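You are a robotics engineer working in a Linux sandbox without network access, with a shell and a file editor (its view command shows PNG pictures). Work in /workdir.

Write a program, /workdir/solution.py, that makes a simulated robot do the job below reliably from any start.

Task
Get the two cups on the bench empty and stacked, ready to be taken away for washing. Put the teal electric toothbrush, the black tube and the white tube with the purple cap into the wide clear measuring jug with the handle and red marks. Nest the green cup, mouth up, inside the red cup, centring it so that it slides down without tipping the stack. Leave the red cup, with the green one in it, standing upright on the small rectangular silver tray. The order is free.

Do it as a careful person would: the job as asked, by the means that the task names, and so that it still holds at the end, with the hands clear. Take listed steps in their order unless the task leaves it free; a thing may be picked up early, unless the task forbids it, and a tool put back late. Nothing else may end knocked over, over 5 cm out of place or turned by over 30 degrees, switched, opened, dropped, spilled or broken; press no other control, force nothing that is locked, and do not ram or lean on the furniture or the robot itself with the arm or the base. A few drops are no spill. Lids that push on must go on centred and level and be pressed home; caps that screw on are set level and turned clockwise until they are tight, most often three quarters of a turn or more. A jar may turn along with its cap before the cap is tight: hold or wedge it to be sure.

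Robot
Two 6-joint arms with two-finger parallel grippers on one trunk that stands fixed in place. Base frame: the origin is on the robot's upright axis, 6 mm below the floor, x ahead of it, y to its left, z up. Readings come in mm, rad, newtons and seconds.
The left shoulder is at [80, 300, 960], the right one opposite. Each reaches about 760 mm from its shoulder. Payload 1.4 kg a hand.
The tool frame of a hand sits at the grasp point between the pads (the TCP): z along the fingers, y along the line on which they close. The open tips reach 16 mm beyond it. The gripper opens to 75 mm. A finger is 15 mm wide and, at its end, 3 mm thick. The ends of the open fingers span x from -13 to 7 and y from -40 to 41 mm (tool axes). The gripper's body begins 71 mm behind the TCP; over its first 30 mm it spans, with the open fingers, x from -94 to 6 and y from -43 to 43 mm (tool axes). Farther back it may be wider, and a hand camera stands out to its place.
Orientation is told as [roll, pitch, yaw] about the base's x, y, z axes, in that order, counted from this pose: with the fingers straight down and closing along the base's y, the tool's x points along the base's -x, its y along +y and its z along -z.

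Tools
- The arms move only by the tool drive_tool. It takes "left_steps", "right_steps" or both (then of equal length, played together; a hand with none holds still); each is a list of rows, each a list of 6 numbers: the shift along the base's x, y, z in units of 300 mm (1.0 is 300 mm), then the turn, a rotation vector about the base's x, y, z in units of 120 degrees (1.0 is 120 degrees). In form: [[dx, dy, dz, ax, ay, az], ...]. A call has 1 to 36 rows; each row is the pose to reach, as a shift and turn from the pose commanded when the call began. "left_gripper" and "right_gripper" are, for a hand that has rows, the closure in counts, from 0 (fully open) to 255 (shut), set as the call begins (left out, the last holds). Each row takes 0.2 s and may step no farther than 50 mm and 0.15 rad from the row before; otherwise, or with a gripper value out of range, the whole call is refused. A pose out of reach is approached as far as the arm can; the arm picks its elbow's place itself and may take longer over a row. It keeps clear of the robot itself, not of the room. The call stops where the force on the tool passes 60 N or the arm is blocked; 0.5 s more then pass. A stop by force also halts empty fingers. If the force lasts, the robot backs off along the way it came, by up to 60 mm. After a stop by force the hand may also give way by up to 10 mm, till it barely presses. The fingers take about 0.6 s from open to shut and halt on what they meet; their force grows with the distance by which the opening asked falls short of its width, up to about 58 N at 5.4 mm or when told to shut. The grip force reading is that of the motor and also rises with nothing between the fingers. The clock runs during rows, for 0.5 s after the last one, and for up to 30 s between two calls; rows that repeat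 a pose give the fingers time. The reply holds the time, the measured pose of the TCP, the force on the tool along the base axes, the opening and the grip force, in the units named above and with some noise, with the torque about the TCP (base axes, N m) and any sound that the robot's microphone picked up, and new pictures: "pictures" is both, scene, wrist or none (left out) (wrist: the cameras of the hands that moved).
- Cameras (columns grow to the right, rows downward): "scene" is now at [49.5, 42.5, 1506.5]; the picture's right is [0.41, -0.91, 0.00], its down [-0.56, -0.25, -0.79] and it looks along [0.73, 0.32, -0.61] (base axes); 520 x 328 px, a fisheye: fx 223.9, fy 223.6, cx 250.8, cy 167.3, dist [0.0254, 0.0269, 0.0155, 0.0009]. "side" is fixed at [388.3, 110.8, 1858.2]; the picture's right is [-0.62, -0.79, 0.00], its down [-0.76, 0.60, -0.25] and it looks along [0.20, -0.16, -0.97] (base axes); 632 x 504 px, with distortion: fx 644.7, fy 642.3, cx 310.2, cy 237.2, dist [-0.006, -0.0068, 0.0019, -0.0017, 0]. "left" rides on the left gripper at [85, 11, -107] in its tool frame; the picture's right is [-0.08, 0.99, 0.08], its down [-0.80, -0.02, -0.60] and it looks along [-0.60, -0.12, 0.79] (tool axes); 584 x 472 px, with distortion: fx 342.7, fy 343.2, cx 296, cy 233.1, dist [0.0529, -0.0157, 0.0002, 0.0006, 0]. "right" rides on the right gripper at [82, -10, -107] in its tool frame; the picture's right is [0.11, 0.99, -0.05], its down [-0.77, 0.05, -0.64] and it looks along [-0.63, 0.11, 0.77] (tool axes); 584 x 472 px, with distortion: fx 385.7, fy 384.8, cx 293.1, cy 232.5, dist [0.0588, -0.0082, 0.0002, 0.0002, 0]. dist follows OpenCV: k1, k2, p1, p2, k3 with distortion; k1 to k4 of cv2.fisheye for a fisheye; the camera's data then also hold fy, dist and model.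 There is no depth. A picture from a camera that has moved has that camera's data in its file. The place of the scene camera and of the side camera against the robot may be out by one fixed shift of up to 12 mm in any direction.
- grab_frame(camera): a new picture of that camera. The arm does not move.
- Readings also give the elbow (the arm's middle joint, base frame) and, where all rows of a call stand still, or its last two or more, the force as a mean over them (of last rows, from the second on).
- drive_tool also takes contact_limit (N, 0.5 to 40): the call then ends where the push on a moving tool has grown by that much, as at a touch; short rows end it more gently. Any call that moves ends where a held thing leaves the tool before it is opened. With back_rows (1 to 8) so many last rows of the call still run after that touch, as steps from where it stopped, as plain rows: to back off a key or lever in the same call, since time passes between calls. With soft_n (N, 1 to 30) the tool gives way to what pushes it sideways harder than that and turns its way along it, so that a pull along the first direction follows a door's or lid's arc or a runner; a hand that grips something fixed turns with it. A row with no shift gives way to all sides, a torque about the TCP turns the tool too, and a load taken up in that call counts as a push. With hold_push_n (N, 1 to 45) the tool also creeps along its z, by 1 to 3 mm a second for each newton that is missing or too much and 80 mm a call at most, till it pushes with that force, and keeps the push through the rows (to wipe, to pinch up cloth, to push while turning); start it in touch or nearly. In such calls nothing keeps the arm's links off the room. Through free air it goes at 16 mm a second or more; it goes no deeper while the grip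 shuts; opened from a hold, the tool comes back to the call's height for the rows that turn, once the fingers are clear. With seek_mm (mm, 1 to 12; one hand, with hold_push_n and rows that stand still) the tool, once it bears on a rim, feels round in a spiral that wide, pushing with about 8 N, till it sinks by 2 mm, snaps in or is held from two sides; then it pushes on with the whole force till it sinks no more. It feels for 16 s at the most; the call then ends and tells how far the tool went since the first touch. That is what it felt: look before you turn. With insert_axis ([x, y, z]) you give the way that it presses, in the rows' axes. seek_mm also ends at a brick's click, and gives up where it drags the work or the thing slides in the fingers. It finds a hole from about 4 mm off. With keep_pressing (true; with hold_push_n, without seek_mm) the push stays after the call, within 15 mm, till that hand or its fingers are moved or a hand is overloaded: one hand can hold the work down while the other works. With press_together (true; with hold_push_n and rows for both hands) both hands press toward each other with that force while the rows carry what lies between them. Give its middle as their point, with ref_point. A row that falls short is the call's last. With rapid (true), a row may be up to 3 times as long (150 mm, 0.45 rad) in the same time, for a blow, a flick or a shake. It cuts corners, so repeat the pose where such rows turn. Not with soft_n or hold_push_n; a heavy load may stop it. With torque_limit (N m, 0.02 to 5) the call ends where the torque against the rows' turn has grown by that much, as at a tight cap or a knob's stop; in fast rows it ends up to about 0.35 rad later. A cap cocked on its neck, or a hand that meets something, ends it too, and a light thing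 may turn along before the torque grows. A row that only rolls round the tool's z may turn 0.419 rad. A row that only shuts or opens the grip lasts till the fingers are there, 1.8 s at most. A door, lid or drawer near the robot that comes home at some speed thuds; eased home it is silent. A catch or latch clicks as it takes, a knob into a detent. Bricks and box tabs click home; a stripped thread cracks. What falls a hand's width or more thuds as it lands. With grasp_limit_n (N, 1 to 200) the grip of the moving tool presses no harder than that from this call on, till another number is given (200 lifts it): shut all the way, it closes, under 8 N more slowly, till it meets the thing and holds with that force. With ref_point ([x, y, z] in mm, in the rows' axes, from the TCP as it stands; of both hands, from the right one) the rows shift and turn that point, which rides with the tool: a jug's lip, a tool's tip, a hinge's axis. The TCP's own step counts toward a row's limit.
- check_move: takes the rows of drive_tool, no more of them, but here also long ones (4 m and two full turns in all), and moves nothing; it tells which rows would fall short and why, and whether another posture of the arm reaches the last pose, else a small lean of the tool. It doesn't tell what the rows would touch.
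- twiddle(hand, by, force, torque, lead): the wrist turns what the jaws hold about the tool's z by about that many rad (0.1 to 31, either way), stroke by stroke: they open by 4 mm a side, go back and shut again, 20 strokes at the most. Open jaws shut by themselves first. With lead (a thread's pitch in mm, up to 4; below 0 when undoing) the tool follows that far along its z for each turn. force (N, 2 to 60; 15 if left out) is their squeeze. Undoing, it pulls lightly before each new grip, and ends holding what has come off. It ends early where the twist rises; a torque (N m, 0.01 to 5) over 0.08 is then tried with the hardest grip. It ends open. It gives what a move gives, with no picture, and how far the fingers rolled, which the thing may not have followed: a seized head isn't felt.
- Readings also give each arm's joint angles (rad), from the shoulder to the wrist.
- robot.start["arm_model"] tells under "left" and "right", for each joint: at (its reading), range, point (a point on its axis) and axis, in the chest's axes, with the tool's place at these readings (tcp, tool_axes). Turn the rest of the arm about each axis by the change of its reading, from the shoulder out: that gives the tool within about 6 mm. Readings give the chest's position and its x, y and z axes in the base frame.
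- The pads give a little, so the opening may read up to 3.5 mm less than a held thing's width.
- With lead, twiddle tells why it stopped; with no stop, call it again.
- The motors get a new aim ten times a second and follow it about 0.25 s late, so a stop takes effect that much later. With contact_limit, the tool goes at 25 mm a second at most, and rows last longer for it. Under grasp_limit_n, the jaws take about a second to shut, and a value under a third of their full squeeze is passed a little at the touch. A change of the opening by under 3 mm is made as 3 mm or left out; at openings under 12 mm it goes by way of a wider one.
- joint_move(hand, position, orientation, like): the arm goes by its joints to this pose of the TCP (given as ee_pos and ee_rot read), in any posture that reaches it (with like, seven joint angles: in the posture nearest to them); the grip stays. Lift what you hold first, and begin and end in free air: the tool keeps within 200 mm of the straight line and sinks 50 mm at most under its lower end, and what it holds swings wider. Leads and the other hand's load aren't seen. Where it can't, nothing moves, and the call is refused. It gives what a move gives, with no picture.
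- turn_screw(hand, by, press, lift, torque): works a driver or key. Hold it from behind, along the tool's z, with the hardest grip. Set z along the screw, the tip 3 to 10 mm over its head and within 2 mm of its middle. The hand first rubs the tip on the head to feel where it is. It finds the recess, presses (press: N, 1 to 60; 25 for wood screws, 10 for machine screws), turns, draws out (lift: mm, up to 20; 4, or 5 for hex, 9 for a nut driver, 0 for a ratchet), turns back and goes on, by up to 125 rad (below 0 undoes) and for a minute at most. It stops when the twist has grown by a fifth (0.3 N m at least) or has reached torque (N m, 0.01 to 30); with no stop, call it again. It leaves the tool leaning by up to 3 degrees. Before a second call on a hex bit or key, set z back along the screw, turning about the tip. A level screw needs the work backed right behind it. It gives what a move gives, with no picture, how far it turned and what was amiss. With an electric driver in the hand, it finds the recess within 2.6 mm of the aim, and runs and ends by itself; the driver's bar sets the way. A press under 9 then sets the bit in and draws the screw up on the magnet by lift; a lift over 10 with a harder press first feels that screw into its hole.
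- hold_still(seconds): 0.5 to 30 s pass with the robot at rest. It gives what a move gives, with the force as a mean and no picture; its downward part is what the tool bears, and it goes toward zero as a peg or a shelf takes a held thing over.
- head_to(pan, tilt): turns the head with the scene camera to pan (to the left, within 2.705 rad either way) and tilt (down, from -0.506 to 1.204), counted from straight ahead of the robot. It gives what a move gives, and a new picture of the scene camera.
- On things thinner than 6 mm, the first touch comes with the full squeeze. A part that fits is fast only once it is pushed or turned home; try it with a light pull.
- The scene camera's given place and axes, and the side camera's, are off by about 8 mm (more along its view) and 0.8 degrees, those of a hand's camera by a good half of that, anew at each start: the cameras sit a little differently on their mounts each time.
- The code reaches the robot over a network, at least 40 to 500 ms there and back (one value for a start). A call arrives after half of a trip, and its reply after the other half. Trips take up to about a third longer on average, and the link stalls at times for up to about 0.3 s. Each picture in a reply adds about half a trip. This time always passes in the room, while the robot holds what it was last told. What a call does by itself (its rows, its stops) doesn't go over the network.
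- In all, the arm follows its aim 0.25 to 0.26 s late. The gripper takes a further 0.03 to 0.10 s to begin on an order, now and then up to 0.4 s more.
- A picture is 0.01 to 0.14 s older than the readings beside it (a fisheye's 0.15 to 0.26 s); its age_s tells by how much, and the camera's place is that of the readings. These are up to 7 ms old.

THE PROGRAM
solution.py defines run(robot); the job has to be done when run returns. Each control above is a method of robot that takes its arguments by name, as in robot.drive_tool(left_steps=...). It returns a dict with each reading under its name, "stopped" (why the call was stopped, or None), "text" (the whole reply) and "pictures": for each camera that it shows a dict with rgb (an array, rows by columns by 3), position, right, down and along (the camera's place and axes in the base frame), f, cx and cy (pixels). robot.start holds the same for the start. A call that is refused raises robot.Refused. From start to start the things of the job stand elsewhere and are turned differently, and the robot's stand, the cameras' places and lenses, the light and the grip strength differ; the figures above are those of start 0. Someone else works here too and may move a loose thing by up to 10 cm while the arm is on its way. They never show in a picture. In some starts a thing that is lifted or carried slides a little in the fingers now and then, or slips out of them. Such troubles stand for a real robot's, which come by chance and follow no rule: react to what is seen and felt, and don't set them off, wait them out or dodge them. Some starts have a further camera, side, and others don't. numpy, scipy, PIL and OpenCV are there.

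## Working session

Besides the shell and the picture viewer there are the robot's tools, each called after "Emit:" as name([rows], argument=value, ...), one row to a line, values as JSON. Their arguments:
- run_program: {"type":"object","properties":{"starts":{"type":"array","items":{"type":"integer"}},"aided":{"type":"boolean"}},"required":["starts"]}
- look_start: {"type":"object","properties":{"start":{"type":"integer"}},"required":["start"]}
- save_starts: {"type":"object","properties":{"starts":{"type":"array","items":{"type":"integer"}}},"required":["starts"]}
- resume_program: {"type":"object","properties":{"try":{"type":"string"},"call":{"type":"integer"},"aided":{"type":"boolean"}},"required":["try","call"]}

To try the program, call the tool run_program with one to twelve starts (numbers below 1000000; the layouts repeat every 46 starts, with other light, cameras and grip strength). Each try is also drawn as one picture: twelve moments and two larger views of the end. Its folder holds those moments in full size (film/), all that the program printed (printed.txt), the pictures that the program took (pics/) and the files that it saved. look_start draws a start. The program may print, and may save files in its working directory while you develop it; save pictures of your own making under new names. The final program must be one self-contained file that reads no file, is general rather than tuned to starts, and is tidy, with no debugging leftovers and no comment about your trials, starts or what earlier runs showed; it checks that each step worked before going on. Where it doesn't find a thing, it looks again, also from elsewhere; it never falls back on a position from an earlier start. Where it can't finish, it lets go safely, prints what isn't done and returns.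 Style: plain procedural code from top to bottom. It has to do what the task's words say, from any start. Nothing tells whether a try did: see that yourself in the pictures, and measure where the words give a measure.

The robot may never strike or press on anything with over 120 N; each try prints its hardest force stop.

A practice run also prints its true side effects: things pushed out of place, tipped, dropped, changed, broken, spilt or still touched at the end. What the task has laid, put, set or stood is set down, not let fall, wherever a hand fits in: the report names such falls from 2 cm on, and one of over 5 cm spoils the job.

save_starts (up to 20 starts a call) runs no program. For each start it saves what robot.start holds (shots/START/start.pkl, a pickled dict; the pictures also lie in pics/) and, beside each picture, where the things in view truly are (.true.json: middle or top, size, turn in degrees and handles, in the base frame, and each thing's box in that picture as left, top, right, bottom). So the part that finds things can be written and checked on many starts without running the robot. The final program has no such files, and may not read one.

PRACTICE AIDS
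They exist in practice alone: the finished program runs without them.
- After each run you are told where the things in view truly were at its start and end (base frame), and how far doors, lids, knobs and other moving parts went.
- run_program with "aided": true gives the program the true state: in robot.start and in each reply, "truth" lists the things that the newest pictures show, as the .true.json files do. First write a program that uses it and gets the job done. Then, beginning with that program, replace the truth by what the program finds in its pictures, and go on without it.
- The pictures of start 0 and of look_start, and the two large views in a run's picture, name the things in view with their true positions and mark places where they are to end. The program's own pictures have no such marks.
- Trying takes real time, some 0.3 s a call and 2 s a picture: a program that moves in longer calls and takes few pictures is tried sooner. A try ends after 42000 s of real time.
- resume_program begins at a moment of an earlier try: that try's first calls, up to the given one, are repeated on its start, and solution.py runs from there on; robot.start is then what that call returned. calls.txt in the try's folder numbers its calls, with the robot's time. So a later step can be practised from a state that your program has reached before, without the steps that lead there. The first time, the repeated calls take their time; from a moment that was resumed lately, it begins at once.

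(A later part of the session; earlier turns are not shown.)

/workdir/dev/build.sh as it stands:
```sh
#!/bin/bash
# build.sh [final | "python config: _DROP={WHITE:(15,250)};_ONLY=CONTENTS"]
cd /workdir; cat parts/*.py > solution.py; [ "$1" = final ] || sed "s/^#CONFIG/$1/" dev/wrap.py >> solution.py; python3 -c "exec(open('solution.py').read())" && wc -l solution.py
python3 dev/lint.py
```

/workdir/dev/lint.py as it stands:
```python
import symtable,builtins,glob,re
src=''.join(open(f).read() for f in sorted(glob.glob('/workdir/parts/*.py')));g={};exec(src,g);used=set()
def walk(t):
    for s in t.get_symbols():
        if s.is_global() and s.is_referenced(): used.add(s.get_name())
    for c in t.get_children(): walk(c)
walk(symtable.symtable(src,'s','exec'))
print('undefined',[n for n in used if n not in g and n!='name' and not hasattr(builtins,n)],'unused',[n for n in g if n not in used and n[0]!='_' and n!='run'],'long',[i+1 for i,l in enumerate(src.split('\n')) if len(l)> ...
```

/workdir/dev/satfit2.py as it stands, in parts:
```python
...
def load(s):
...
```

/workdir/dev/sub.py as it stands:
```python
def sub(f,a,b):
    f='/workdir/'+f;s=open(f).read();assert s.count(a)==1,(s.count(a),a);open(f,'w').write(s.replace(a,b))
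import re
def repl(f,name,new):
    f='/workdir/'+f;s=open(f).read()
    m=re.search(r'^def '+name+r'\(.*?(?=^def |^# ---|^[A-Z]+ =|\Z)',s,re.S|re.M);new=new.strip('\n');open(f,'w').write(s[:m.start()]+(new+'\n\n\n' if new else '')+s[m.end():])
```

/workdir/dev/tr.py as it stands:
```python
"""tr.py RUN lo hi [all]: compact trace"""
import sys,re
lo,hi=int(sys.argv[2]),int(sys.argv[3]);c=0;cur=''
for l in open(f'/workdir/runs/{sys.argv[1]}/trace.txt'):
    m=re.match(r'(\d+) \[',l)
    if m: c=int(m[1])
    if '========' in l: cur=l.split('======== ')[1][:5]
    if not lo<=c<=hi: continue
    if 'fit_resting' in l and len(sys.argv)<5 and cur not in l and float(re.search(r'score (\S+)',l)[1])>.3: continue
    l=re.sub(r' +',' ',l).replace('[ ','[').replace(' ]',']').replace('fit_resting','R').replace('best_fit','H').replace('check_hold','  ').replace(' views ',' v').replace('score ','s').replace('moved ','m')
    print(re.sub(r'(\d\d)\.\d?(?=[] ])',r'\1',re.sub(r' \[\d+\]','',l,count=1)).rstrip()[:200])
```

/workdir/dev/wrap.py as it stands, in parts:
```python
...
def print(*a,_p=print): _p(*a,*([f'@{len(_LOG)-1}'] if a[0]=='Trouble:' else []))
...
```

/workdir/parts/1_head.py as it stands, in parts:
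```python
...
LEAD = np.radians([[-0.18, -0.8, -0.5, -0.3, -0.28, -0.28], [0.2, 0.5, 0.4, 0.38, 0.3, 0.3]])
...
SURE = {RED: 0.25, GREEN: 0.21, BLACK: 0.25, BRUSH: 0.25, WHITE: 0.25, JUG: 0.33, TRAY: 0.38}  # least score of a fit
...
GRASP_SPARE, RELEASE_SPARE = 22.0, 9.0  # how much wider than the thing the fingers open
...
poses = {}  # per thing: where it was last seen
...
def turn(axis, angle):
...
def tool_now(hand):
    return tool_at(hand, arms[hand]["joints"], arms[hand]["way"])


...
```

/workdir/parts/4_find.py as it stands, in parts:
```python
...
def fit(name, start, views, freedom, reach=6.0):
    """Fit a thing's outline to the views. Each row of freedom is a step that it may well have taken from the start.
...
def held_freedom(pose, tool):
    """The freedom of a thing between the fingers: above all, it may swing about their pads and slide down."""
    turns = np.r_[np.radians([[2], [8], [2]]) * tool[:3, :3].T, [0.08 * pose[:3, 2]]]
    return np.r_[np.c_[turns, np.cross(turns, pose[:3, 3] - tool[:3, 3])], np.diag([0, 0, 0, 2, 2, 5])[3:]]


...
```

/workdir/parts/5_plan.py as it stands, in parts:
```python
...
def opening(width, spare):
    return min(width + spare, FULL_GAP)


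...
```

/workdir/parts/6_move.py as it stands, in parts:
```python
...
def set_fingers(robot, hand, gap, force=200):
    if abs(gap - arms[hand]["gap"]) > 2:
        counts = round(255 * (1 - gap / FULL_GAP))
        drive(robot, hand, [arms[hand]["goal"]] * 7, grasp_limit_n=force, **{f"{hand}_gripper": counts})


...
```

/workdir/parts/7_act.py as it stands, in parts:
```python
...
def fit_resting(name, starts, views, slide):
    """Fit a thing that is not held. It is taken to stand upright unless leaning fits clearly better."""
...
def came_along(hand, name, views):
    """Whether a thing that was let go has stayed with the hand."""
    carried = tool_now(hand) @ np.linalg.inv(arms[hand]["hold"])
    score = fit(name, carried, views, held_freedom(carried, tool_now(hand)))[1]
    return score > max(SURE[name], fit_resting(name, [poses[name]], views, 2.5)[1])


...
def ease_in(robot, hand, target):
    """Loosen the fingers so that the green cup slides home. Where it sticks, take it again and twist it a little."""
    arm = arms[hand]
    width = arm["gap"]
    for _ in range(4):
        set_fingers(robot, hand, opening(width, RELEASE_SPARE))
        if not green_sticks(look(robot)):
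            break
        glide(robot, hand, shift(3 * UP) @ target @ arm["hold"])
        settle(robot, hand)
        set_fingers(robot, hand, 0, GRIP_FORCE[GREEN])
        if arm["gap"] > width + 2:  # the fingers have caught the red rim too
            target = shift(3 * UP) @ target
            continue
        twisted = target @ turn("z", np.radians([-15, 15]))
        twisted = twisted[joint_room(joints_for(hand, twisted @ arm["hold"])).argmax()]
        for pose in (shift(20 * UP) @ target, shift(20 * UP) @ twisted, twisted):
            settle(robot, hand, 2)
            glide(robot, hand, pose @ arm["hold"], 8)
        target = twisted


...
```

```bash
cd /workdir && python3 dev/tr.py 036_start70 245 320 all | cut -c1-200; cat dev/moves.py; cat dev/slides.py | head -40
```

```text
245 glide right miss [0.8 1.6 8.] [0.7 -0.6 -0.] lead [-0. -0.1 -0.2 -0.9 0.1 0.1] F [1.2, 0.7, 2.6]
246 set_fingers right 11 -> 10 F 0.0
250 R red c [539 107 867] tilt 0.0 err [3.1 -1.3 0.8] ttilt 0 s0.58 m6.4 v2
250 R tray [535 105 817] tilt 0.0 err [4.2 -1.9 -5.] ttilt 0 s0.56 m1.1 v2
250 plan_move ======== green cup left cost 18 width 4 [487 -61 903] h-52 p40 stop None
251 set_fingers left 26 -> 26 F 0.0
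254 R green [517 -47 858] tilt 0.0 err [-0.4 0.5 1.4] ttilt 0 s0.48 m0.6 v1
260 R red c [538 111 866] tilt 0.0 err [1.6 2.4 0.6] ttilt 0 s0.52 m4.0 v3
260 R green [518 -47 858] tilt 0.0 err [0.8 1.4 1.1] ttilt 0 s0.52 m1.6 v3
260 R jug [591 -357 887] tilt 0.0 err [-1.4 1.4 0.1] ttilt 0 s0.46 m1.2 v3
260 R tray [534 110 819] tilt 0.0 err [2.6 3.1 -2.9] ttilt 0 s0.66 m4.8 v3
263 R red c [537 109 866] tilt 0.0 err [1.1 0.4 0.6] ttilt 0 s0.49 m2.7 v2
263 R green [519 -47 858] tilt 0.0 err [2.1 1.2 0.9] ttilt 0 s0.47 m1.3 v2
263 R jug [591 -356 887] tilt 0.0 err [-1.1 1.7 0.2] ttilt 0 s0.49 m1.3 v2
263 R tray [534 110 818] tilt 0.0 err [3.2 3. -3.4] ttilt 0 s0.67 m4.3 v2
267 set_fingers left 0 -> 3.0 F 31.0
268 STOP stopped in row 9 (left hand): the held thing left the tool; the commanded pose is now the measured one ['left_ft_force: [1.4, 0.6, -1.6]', 'left_mean force: [0.06, 0.45, -1.58]', 'left_grip_f
Trouble: the green cup slipped out of the fingers @268
269 set_fingers left 9 -> 10 F 0.0
281 R red c [536 108 867] tilt 0.0 err [0.1 -0.6 1.3] ttilt 0 s0.58 m3.2 v6
281 R black [572 -377 913] tilt 0.0 err [-1.2 0.6 0.4] ttilt 0 dyaw -2 s0.71 m2.3 v6
281 R tooth [587 -338 921] tilt 0.0 err [-0.1 0.3 -0.6] ttilt 0 s0.56 m1.4 v6
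281 R white [614 -358 881] tilt 0.0 err [0.5 1.2 0.] ttilt 0 dyaw -0 s0.61 m2.1 v6
281 R jug [591 -356 888] tilt 0.0 err [-1.4 1.7 0.9] ttilt 0 s0.52 m1.8 v6
281 R tray [534 109 819] tilt 0.0 err [2.6 1.7 -3.2] ttilt 0 s0.54 m3.6 v6
281 R green [506 -53 857] tilt 0.0 err [0.9 0.7 0.7] ttilt 0 s0.47 m4.3 v6
281 plan_move ======== green cup left cost 18 width 4 [509 -21 903] h-20 p40 stop None
282 set_fingers left 26 -> 26 F 0.0
290 R red c [538 109 868] tilt 0.0 err [1.7 0.3 1.9] ttilt 0 s0.61 m2.5 v3
290 R green [506 -52 858] tilt 0.0 err [0.8 2. 1.5] ttilt 0 s0.48 m1.6 v3
290 R tray [532 107 819] tilt 0.0 err [0.9 0.3 -2.5] ttilt 0 s0.54 m4.4 v3
293 R green [506 -52 858] tilt 0.0 err [0.9 1.8 1.] ttilt 0 s0.47 m0.6 v2
293 R tray [536 108 820] tilt 0.0 err [4.9 1.3 -1.8] ttilt 0 s0.54 m3.7 v2
296 set_fingers left 0 -> 3.8 F 31.4
300 H green [505 -54 884] tilt 1.8 err [2.2 0.4 2.2] ttilt 0 s0.45 m3.7 v2
300    False gap 3.8 hold [2. 29 88] h-21 p40
303 STOP stopped in row 6 (left hand): the held thing left the tool; the commanded pose is now the measured one ['left_ft_force: [0.5, 0.8, 0.2]', 'left_grip_force: 39.5', 'right_ft_force: [0.9, 0.4, 
Trouble: the green cup slipped out of the fingers @303
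304 set_fingers left 9 -> 10 F 0.0
317 R red c [537 111 867] tilt 0.0 err [-0.6 -0.8 1.2] ttilt 0 s0.53 m4.8 v6
317 R black [573 -379 913] tilt 0.0 err [-0.1 -1.4 0.3] ttilt 0 dyaw -1 s0.61 m3.0 v6
317 R tooth [587 -337 921] tilt 0.0 err [-0.5 1. -0.3] ttilt 0 s0.43 m1.0 v6
317 R jug [591 -356 887] tilt 0.0 err [-1.1 1.9 -0.] ttilt 0 s0.51 m1.1 v6
317 R tray [533 110 821] tilt 0.0 err [0.9 0.8 -0.6] ttilt 0 s0.39 m6.2 v6
317 R green [507 49 844] tilt 26 err [-1.8 26 -8.7] ttilt 75 s0.28 m36 v6
317 R green [514 21 848] tilt 86 err [4.7 -1.5 -4.4] ttilt 75 s0.30 m11 v6
317 plan_move ======== green cup left cost inf width 4 [494 74 846] h-90 p59 stop None
"""moves.py RUN [name]: when things moved while not held"""
import pickle,sys,numpy as np
L=pickle.load(open(f'/workdir/runs/{sys.argv[1]}/log.pkl','rb'));last={}
for i,(m,kw,r) in enumerate(L):
    for q in r.get('truth') or []:
        if 'yaw' in q and any(k in q['name'] for k in sys.argv[2:]):
            v=np.r_[q['centre'],q['yaw'],q['tilt']]
            if abs(v-last.get(q['name'],0)).max()>3: print(i,q['name'],v.astype(int).tolist(),[k for k in kw if 'steps' in k or 'gripper' in k]);last[q['name']]=v
    for l in r['text'].split('\n'):
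        if 'heard' in l: print(i,l)
import pickle,glob,sys,numpy as np
from scipy.spatial.transform import Rotation as R
np.set_printoptions(precision=0,suppress=True)
N={'electric toothbrush':'brush','face wash tube':'black','hair gel tube':'white','rinse mug':'green','red cup':'red'}
for p in sorted(sum([glob.glob(f'runs/{a}*/log.pkl') for a in sys.argv[1:]],[])):
    L=pickle.load(open(p,'rb'))
    if len(L[0])!=3: continue
    shut={};out=[];prev={}
    for i,(m,kw,r) in enumerate(L):
        if m!='drive_tool': continue
        for h in('left','right'):
            if h+'_gripper' in kw:
                shut[h]=kw[h+'_gripper']==255;prev.pop(h,None)
            if not shut.get(h): continue
            T=[q for q in r.get('truth',[]) if q['name'] in N]
            P=np.array(r[h+'_ee_pos']);M=R.from_euler('xyz',r[h+'_ee_rot']).as_matrix()
            if h not in prev:
                if not T: continue
                q=min(T,key=lambda q:np.linalg.norm(np.array([*q['centre'][:2],q['foot_top_z'][1]-20])-P));prev[h]=[q['name'],None,P,0]
            q=[q for q in T if q['name']==prev[h][0]]
            if r[h+'_finger_gap']<1 or 'left the tool' in (r['stopped'] or ''):
                out.append(f"{N[prev[h][0]]}@{i} OUT at {P-prev[h][2]}");shut[h]=False;continue
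            if not q: continue
            loc=(np.array(q[0]['centre'])-P)@M
            if prev[h][1] is not None:
                d=M@(loc-prev[h][1])
                if d[2]<-4.5: out.append(f"{N[prev[h][0]]}@{i} {d}")
            prev[h][1]=loc
    print(p.split('/')[1],len(L),'; '.join(out))
```

```bash
cd /workdir && grep -h came_along runs/036*/trace.txt | awk '{print $4,$5}' | sort | uniq -c | tr '\n' ';'; python3 - <<'EOF'
import pickle,numpy as np
L=pickle.load(open('/workdir/runs/036_start70/log.pkl','rb'))
for i in list(range(258,271))+list(range(292,305)):
    n,kw,r=L[i]
    if n=='drive_tool':
        h='left' if 'left_steps' in kw else 'right'
        t=[(t['centre'],t['tilt']) for t in r.get('truth') or [] if t['name']=='rinse mug']
        print(i,h,len(kw[h+'_steps']),r['t'],r[h+'_ee_pos'],r[h+'_finger_gap'],r[h+'_grip_force'],r['stopped'],t,[l for l in r['text'].split('\n') if 'sound' in l])
EOF
```

```text
      1 False 0.07;      1 False 0.08;      1 False 0.09;      3 False 0.11;      1 False 0.12;      1 False 0.13;      1 False 0.14;      1 False 0.15;      2 False 0.16;      3 False 0.17;      1 False 0.18;      4 False 0.19;      1 False 0.21;      1 False 0.22;      1 False 0.24;      1 False 0.31;      1 False 0.33;      1 False 0.57;259 right 35 753.7 [296.4, -144.5, 990.8] 74.9 0.1 None [([518.0, -48.0, 860.0], 0)] []
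261 left 9 757.0 [473.9, -51.1, 948.2] 26.5 0.0 None [([518.0, -48.0, 860.0], 0)] []
264 left 14 761.7 [488.2, -67.6, 913.9] 26.5 0.1 None [([518.0, -48.0, 860.0], 0)] []
265 left 3 763.2 [491.1, -68.3, 915.1] 26.5 0.0 None [([518.0, -48.0, 860.0], 0)] []
266 left 3 764.6 [488.1, -67.7, 911.6] 26.5 0.2 None [([518.0, -48.0, 860.0], 0)] []
267 left 7 767.4 [488.0, -67.7, 911.6] 3.0 31.0 None [([520.0, -46.0, 860.0], 1)] []
268 left 9 769.6 [491.5, -70.2, 943.6] 0.0 0.0 stopped in row 9 (left hand): the held thing left the tool; the commanded pose is now the measured one [([506.0, -54.0, 860.0], 0)] []
269 left 7 771.9 [490.4, -70.1, 943.1] 10.0 0.0 None [([506.0, -54.0, 860.0], 0)] []
270 left 13 775.3 [475.7, -47.7, 1012.1] 10.0 0.1 None [([506.0, -54.0, 860.0], 0)] []
294 left 13 842.6 [509.2, -25.4, 912.7] 26.5 0.0 None [([506.0, -54.0, 860.0], 0)] []
295 left 3 844.1 [508.4, -27.5, 911.6] 26.5 0.0 None [([506.0, -54.0, 860.0], 0)] []
296 left 7 847.1 [509.0, -28.4, 912.1] 3.8 31.4 None [([505.0, -54.0, 860.0], 0)] []
297 left 8 849.5 [508.0, -26.0, 932.5] 3.8 31.7 None [([503.0, -52.0, 879.0], 1)] []
298 left 3 850.9 [509.6, -26.4, 938.4] 3.8 31.6 None [([504.0, -54.0, 885.0], 0)] []
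301 right 15 856.0 [424.3, -197.1, 1051.5] 74.9 0.0 None [([504.0, -53.0, 885.0], 0)] []
303 left 24 859.4 [530.2, 9.2, 987.4] 0.0 39.5 stopped in row 6 (left hand): the held thing left the tool; the commanded pose is now the measured one [([510.0, 23.0, 856.0], 75)] []
304 left 7 861.6 [530.4, 9.8, 988.0] 10.0 0.0 None [([510.0, 23.0, 856.0], 75)] []
```

```bash
cd /workdir; timeout 550 python3 dev/slides.py 030 031 032 033 034 036 | awk 'NF>2' | cut -c1-220
```

```text
030_start28 386 brush@122 [ -2.   2. -10.]
030_start29 353 white@73 [-2. 10. -5.]; green@257 OUT at [ 5. -2. 37.]
030_start30 511 white@71 [ 2. -1. -9.]; brush@111 [  4.   8. -27.]; red@225 [  8.   6. -19.]; red@438 OUT at [-2.  1. 20.]
030_start33 359 white@72 [-3.  5. -5.]; green@260 OUT at [-23.  40.  42.]
030_start35 563 white@141 [ 2. -2. -7.]; black@209 [ 7. -2. -5.]; red@317 [16. -5. -9.]; red@345 [ 1.  1. -5.]
033_start30 370 white@75 [  2.  -1. -10.]
033_start34 441 green@377 [ 3. -3. -9.]
033_start35 389 white@149 [ 2. -2. -6.]; red@276 [ 9.  3. -5.]
033_start48 449 black@168 OUT at [ 3. -0. 76.]
033_start49 400 white@95 [ 5. -2. -6.]; black@175 [ 7.  0. -5.]; red@243 [  3.  -2. -18.]; red@249 OUT at [ 28. 127.  42.]
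033_start58 392 white@92 [ 4. -1. -8.]
034_start51 396 white@82 [ 7. -1. -5.]; brush@126 [ -2.   1. -12.]; green@316 [ -2.   2. -11.]
034_start52 344 black@168 OUT at [ -70. -265.  168.]
034_start54 480 white@78 [ -3.  -2. -10.]; white@145 [ 4. -1. -6.]; white@149 [ 6. -0. -7.]; black@275 [ 5. -5. -5.]; red@334 OUT at [ 4. -1. 39.]
034_start59 408 black@210 [ 5.  4. -6.]; red@263 [ 1.  5. -5.]
034_start61 1017 white@71 OUT at [ 5.  4. 35.]; white@101 OUT at [ 4.  1. 37.]; white@143 [-2.  3. -5.]
036_start59 419 black@165 [ 5.  4. -7.]
036_start61 437 black@218 OUT at [ 1.  1. 57.]
036_start64 457 green@365 OUT at [0. 0. 0.]
036_start69 394 brush@127 [-1.  4. -9.]
036_start70 346 red@222 [  3.   1. -17.]; green@268 OUT at [ 4. -2. 32.]; green@303 OUT at [21. 38. 75.]
```

```bash
cd /workdir && python3 dev/tr.py 036_start64 345 385 all | grep -v " R \(jug\|tray\|black\|tooth\|white\)" | cut -c1-160;  python3 - <<'EOF'
import pickle,numpy as np
L=pickle.load(open('/workdir/runs/036_start64/log.pkl','rb'))
for i in list(range(356,368)):
    n,kw,r=L[i]
    if n=='drive_tool':
        h='left' if 'left_steps' in kw else 'right'
        t=[(t['centre'],t['tilt']) for t in r.get('truth') or [] if t['name']=='rinse mug']
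        print(i,h,len(kw[h+'_steps']),r['t'],r[h+'_ee_pos'],r[h+'_finger_gap'],r[h+'_grip_force'],r['stopped'],t,[l for l in r['text'].split('\n') if 'sound' in l])
EOF
grep -B3 "came_along False 0.57" runs/036*/trace.txt | cut -c1-220
```

```text
345 H green [668 246 995] tilt 1.2 err [0.3 0.8 2.4] ttilt 0 s0.45 m5.1 v3
345    True gap 4.5 hold [-25 -23 87] h-38 p56
345 R red c [666 244 872] tilt 0.0 err [-1.7 -1.2 0.] ttilt 0 s0.56 m1.4 v3
353 H green [669 243 986] tilt 4.0 err [3. 1.1 3.1] ttilt 1 s0.39 m4.8 v2
353    False gap 4.5 hold [-25 -23 87] h-38 p56
353 R red c [665 244 872] tilt 0.0 err [-2.5 -1.3 -0.5] ttilt 0 s0.51 m0.9 v2
356 H green [668 243 950] tilt 4.1 err [4.3 0.9 3.7] ttilt 1 s0.38 m6.3 v2
356    False gap 4.5 hold [-25 -23 87] h-38 p56
359 H green [668 241 893] tilt 3.9 err [3.3 -1.2 4.] ttilt 1 s0.33 m5.9 v2
359    False gap 4.5 hold [-25 -23 87] h-38 p56
359 R red c [663 243 872] tilt 0.0 err [-1.9 -0.5 -0.4] ttilt 0 s0.46 m3.5 v2
360 glide left miss [2.3 -0. 7.4] [-0.2 -1.2 -0.1] lead [-0. -0.9 -0.3 -2.4 -0. 0.3] F [1.3, 0.4, 0.6]
361 set_fingers left 14 -> 13 F 0.1
364 glide left miss [7.7 -0.7 16] [-0.2 -2.8 -0.] lead [-0. -0.9 -0.3 -2.4 -0. 0.3] F [3.5, 0.2, 0.0]
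364 settle left miss [7.7 -0.7 16] [-0.2 -2.8 -0.] lead [-0. -0.6 -0.2 -1.6 -0. 0.2] F [3.5, 0.2, 0.0]
Trouble: the green cup slipped out of the fingers @365
366 set_fingers left 9 -> 10 F 0.1
379 R red c [670 255 872] tilt 0.0 err [0. 0. -0.4] ttilt 0 s0.35 m11 v6
379 green_rise 21.0
379 R green [666 244 893] tilt 0.0 err [-4.7 -11 4.] ttilt 2 s1.00 m206 v6
379 plan_move ======== green cup left cost 21 width 5 [650 216 936] h-18 p55 stop None
380 set_fingers left 27 -> 27 F 0.2
357 left 15 851.0 [651.7, 215.2, 941.6] 4.5 34.8 None [([668.0, 242.0, 892.0], 1)] []
360 left 6 853.3 [654.4, 215.2, 941.2] 4.5 34.4 None [([672.0, 242.0, 892.0], 2)] []
361 left 7 855.5 [657.0, 214.6, 944.3] 13.5 0.1 None [([672.0, 242.0, 892.0], 2)] []
364 left 4 857.2 [659.8, 214.5, 953.0] 13.5 0.1 None [([672.0, 242.0, 892.0], 2)] []
365 left 7 859.2 [659.1, 214.2, 951.9] 0.0 0.0 None [([672.0, 248.0, 892.0], 2)] []
366 left 7 861.2 [655.1, 215.0, 946.3] 10.1 0.1 None [([674.0, 255.0, 892.0], 2)] []
367 left 12 864.3 [639.7, 220.4, 1015.4] 10.1 0.0 None [([674.0, 255.0, 892.0], 2)] []
runs/036_start64/trace.txt-198 [66] fit_resting jug [ 603.3 -161.7  895.7] tilt 0.0 err [4.7 2.5 1.9] ttilt 0 score 0.45 moved 4.5 views 2
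runs/036_start64/trace.txt-200 [66] set_fingers left 33 -> 32.6 F 0.0
runs/036_start64/trace.txt-203 [66] fit_resting black [595.6   6.2 916.7] tilt 0.0 err [ 1.2 -0.4 -0.1] ttilt 0 dyaw -3 score 0.65 moved 0.7 views 2
runs/036_start64/trace.txt:203 [66] came_along False 0.57
```

```bash
cd /workdir && cat > /tmp/e.py <<'EOF'
import sys; sys.path.insert(0,'dev')
from sub import *
sub('parts/7_act.py','''    score = fit(name, carried, views, held_freedom(carried, tool_now(hand)))[1]
    return score > max(SURE[name], fit_resting(name, [poses[name]], views, 2.5)[1])
''','''    stayed = fit_resting(name, [poses[name]], views, 2.5)[1]
    return stayed < SURE[name] < fit(name, carried, views, held_freedom(carried, tool_now(hand)))[1]
''')
sub('parts/7_act.py','''    width = arm["gap"]
    for _ in range(4):
        set_fingers(robot, hand, opening(width, RELEASE_SPARE))
''','''    width, loaded = arm["gap"], arm["lead"]
    for _ in range(4):
        arm["lead"] = LEAD
        set_fingers(robot, hand, opening(width, RELEASE_SPARE))
''')
sub('parts/7_act.py','''            continue
        twisted = target @ turn("z", np.radians([-15, 15]))
''','''            continue
        arm["lead"] = loaded
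        twisted = target @ turn("z", np.radians([-15, 15]))
''')
EOF
python3 /tmp/e.py; python3 - <<'EOF'
import pickle,glob,numpy as np
# release of the green cup in every recent run: how far it slid
for p in sorted(glob.glob('/workdir/runs/03[346]_*/log.pkl')):
    L=pickle.load(open(p,'rb'));out=[];last=None;shut={}
    for i,(m,kw,r) in enumerate(L):
        T={t['name']:t for t in r.get('truth') or []}
        if m=='drive_tool':
            for h in('left','right'):
                g=kw.get(h+'_gripper')
                if g is not None:
                    if shut.get(h) and g<255 and last and 'rinse mug' in T and 'red cup' in T and np.hypot(*(np.array(T['rinse mug']['centre'])-T['red cup']['centre'])[:2])<10:
                        out.append(f"{i}: {last-T['red cup']['centre'][2]:.0f}->{T['rinse mug']['centre'][2]-T['red cup']['centre'][2]:.0f}")
                    shut[h]=g==255
        if 'rinse mug' in T: last=T['rinse mug']['centre'][2]
    print(p.split('/')[3][-2:],out,end='; ')
EOF
```

```text
30 ['333: 17->0']; 34 ['342: 20->17', '406: 13->0']; 35 ['350: 19->0']; 46 ['301: 19->0']; 47 ['349: 17->0']; 48 ['411: 21->0']; 49 ['354: 21->17', '366: 15->0']; 50 ['360: 19->0']; 56 ['288: 21->0']; 58 ['345: 22->18', '356: 22->0']; 51 ['343: 18->18', '358: 16->0']; 52 ['310: 19->0']; 53 ['294: 19->0']; 54 ['443: 20->0']; 55 ['330: 18->0']; 57 ['344: 16->15', '363: 14->0']; 59 ['375: 19->0']; 60 ['343: 23->0']; 61 ['980: 20->0']; 62 ['346: 16->16', '366: 14->0']; 63 ['484: 19->0']; 64 ['380: 20->0']; 59 ['323: 23->17', '344: 15->0']; 61 ['383: 16->16', '401: 17->0']; 64 ['361: 17->17', '366: 17->17', '424: 15->0']; 65 ['287: 19->0']; 66 ['414: 20->0']; 67 ['317: 16->16', '332: 18->0']; 68 ['358: 20->0']; 69 ['346: 21->0']; 70 []; 71 ['297: 19->0']; 
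```

```bash
cd /workdir && sed -n '/^def came_along/,/^def put_back/p;/^def ease_in/,/^def put_down/p' parts/7_act.py && dev/build.sh
```

```text
def came_along(hand, name, views):
    """Whether a thing that was let go has stayed with the hand."""
    carried = tool_now(hand) @ np.linalg.inv(arms[hand]["hold"])
    stayed = fit_resting(name, [poses[name]], views, 2.5)[1]
    return stayed < SURE[name] < fit(name, carried, views, held_freedom(carried, tool_now(hand)))[1]


def let_go(robot, hand):
    """Leave the held thing where it is. A tube whose thin end clings to a finger is pushed off against its seat."""
    name, tool = arms[hand]["held"], tool_now(hand)
    unload(hand)
    back_out(robot, hand)
    if name in TUBES and came_along(hand, name, look(robot)):
        for depth in (0, 20):
            glide(robot, hand, shift(-depth * UP) @ tool, 8)
        back_out(robot, hand)
    open_wide(robot, hand)


def put_back(robot, hand):
def ease_in(robot, hand, target):
    """Loosen the fingers so that the green cup slides home. Where it sticks, take it again and twist it a little."""
    arm = arms[hand]
    width, loaded = arm["gap"], arm["lead"]
    for _ in range(4):
        arm["lead"] = LEAD
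        set_fingers(robot, hand, opening(width, RELEASE_SPARE))
        if not green_sticks(look(robot)):
            break
        glide(robot, hand, shift(3 * UP) @ target @ arm["hold"])
        settle(robot, hand)
        set_fingers(robot, hand, 0, GRIP_FORCE[GREEN])
        if arm["gap"] > width + 2:  # the fingers have caught the red rim too
            target = shift(3 * UP) @ target
            continue
        arm["lead"] = loaded
        twisted = target @ turn("z", np.radians([-15, 15]))
        twisted = twisted[joint_room(joints_for(hand, twisted @ arm["hold"])).argmax()]
        for pose in (shift(20 * UP) @ target, shift(20 * UP) @ twisted, twisted):
            settle(robot, hand, 2)
            glide(robot, hand, pose @ arm["hold"], 8)
        target = twisted


def put_down(robot, hand):
1762 solution.py
undefined [] unused ['build_edges'] long []
```

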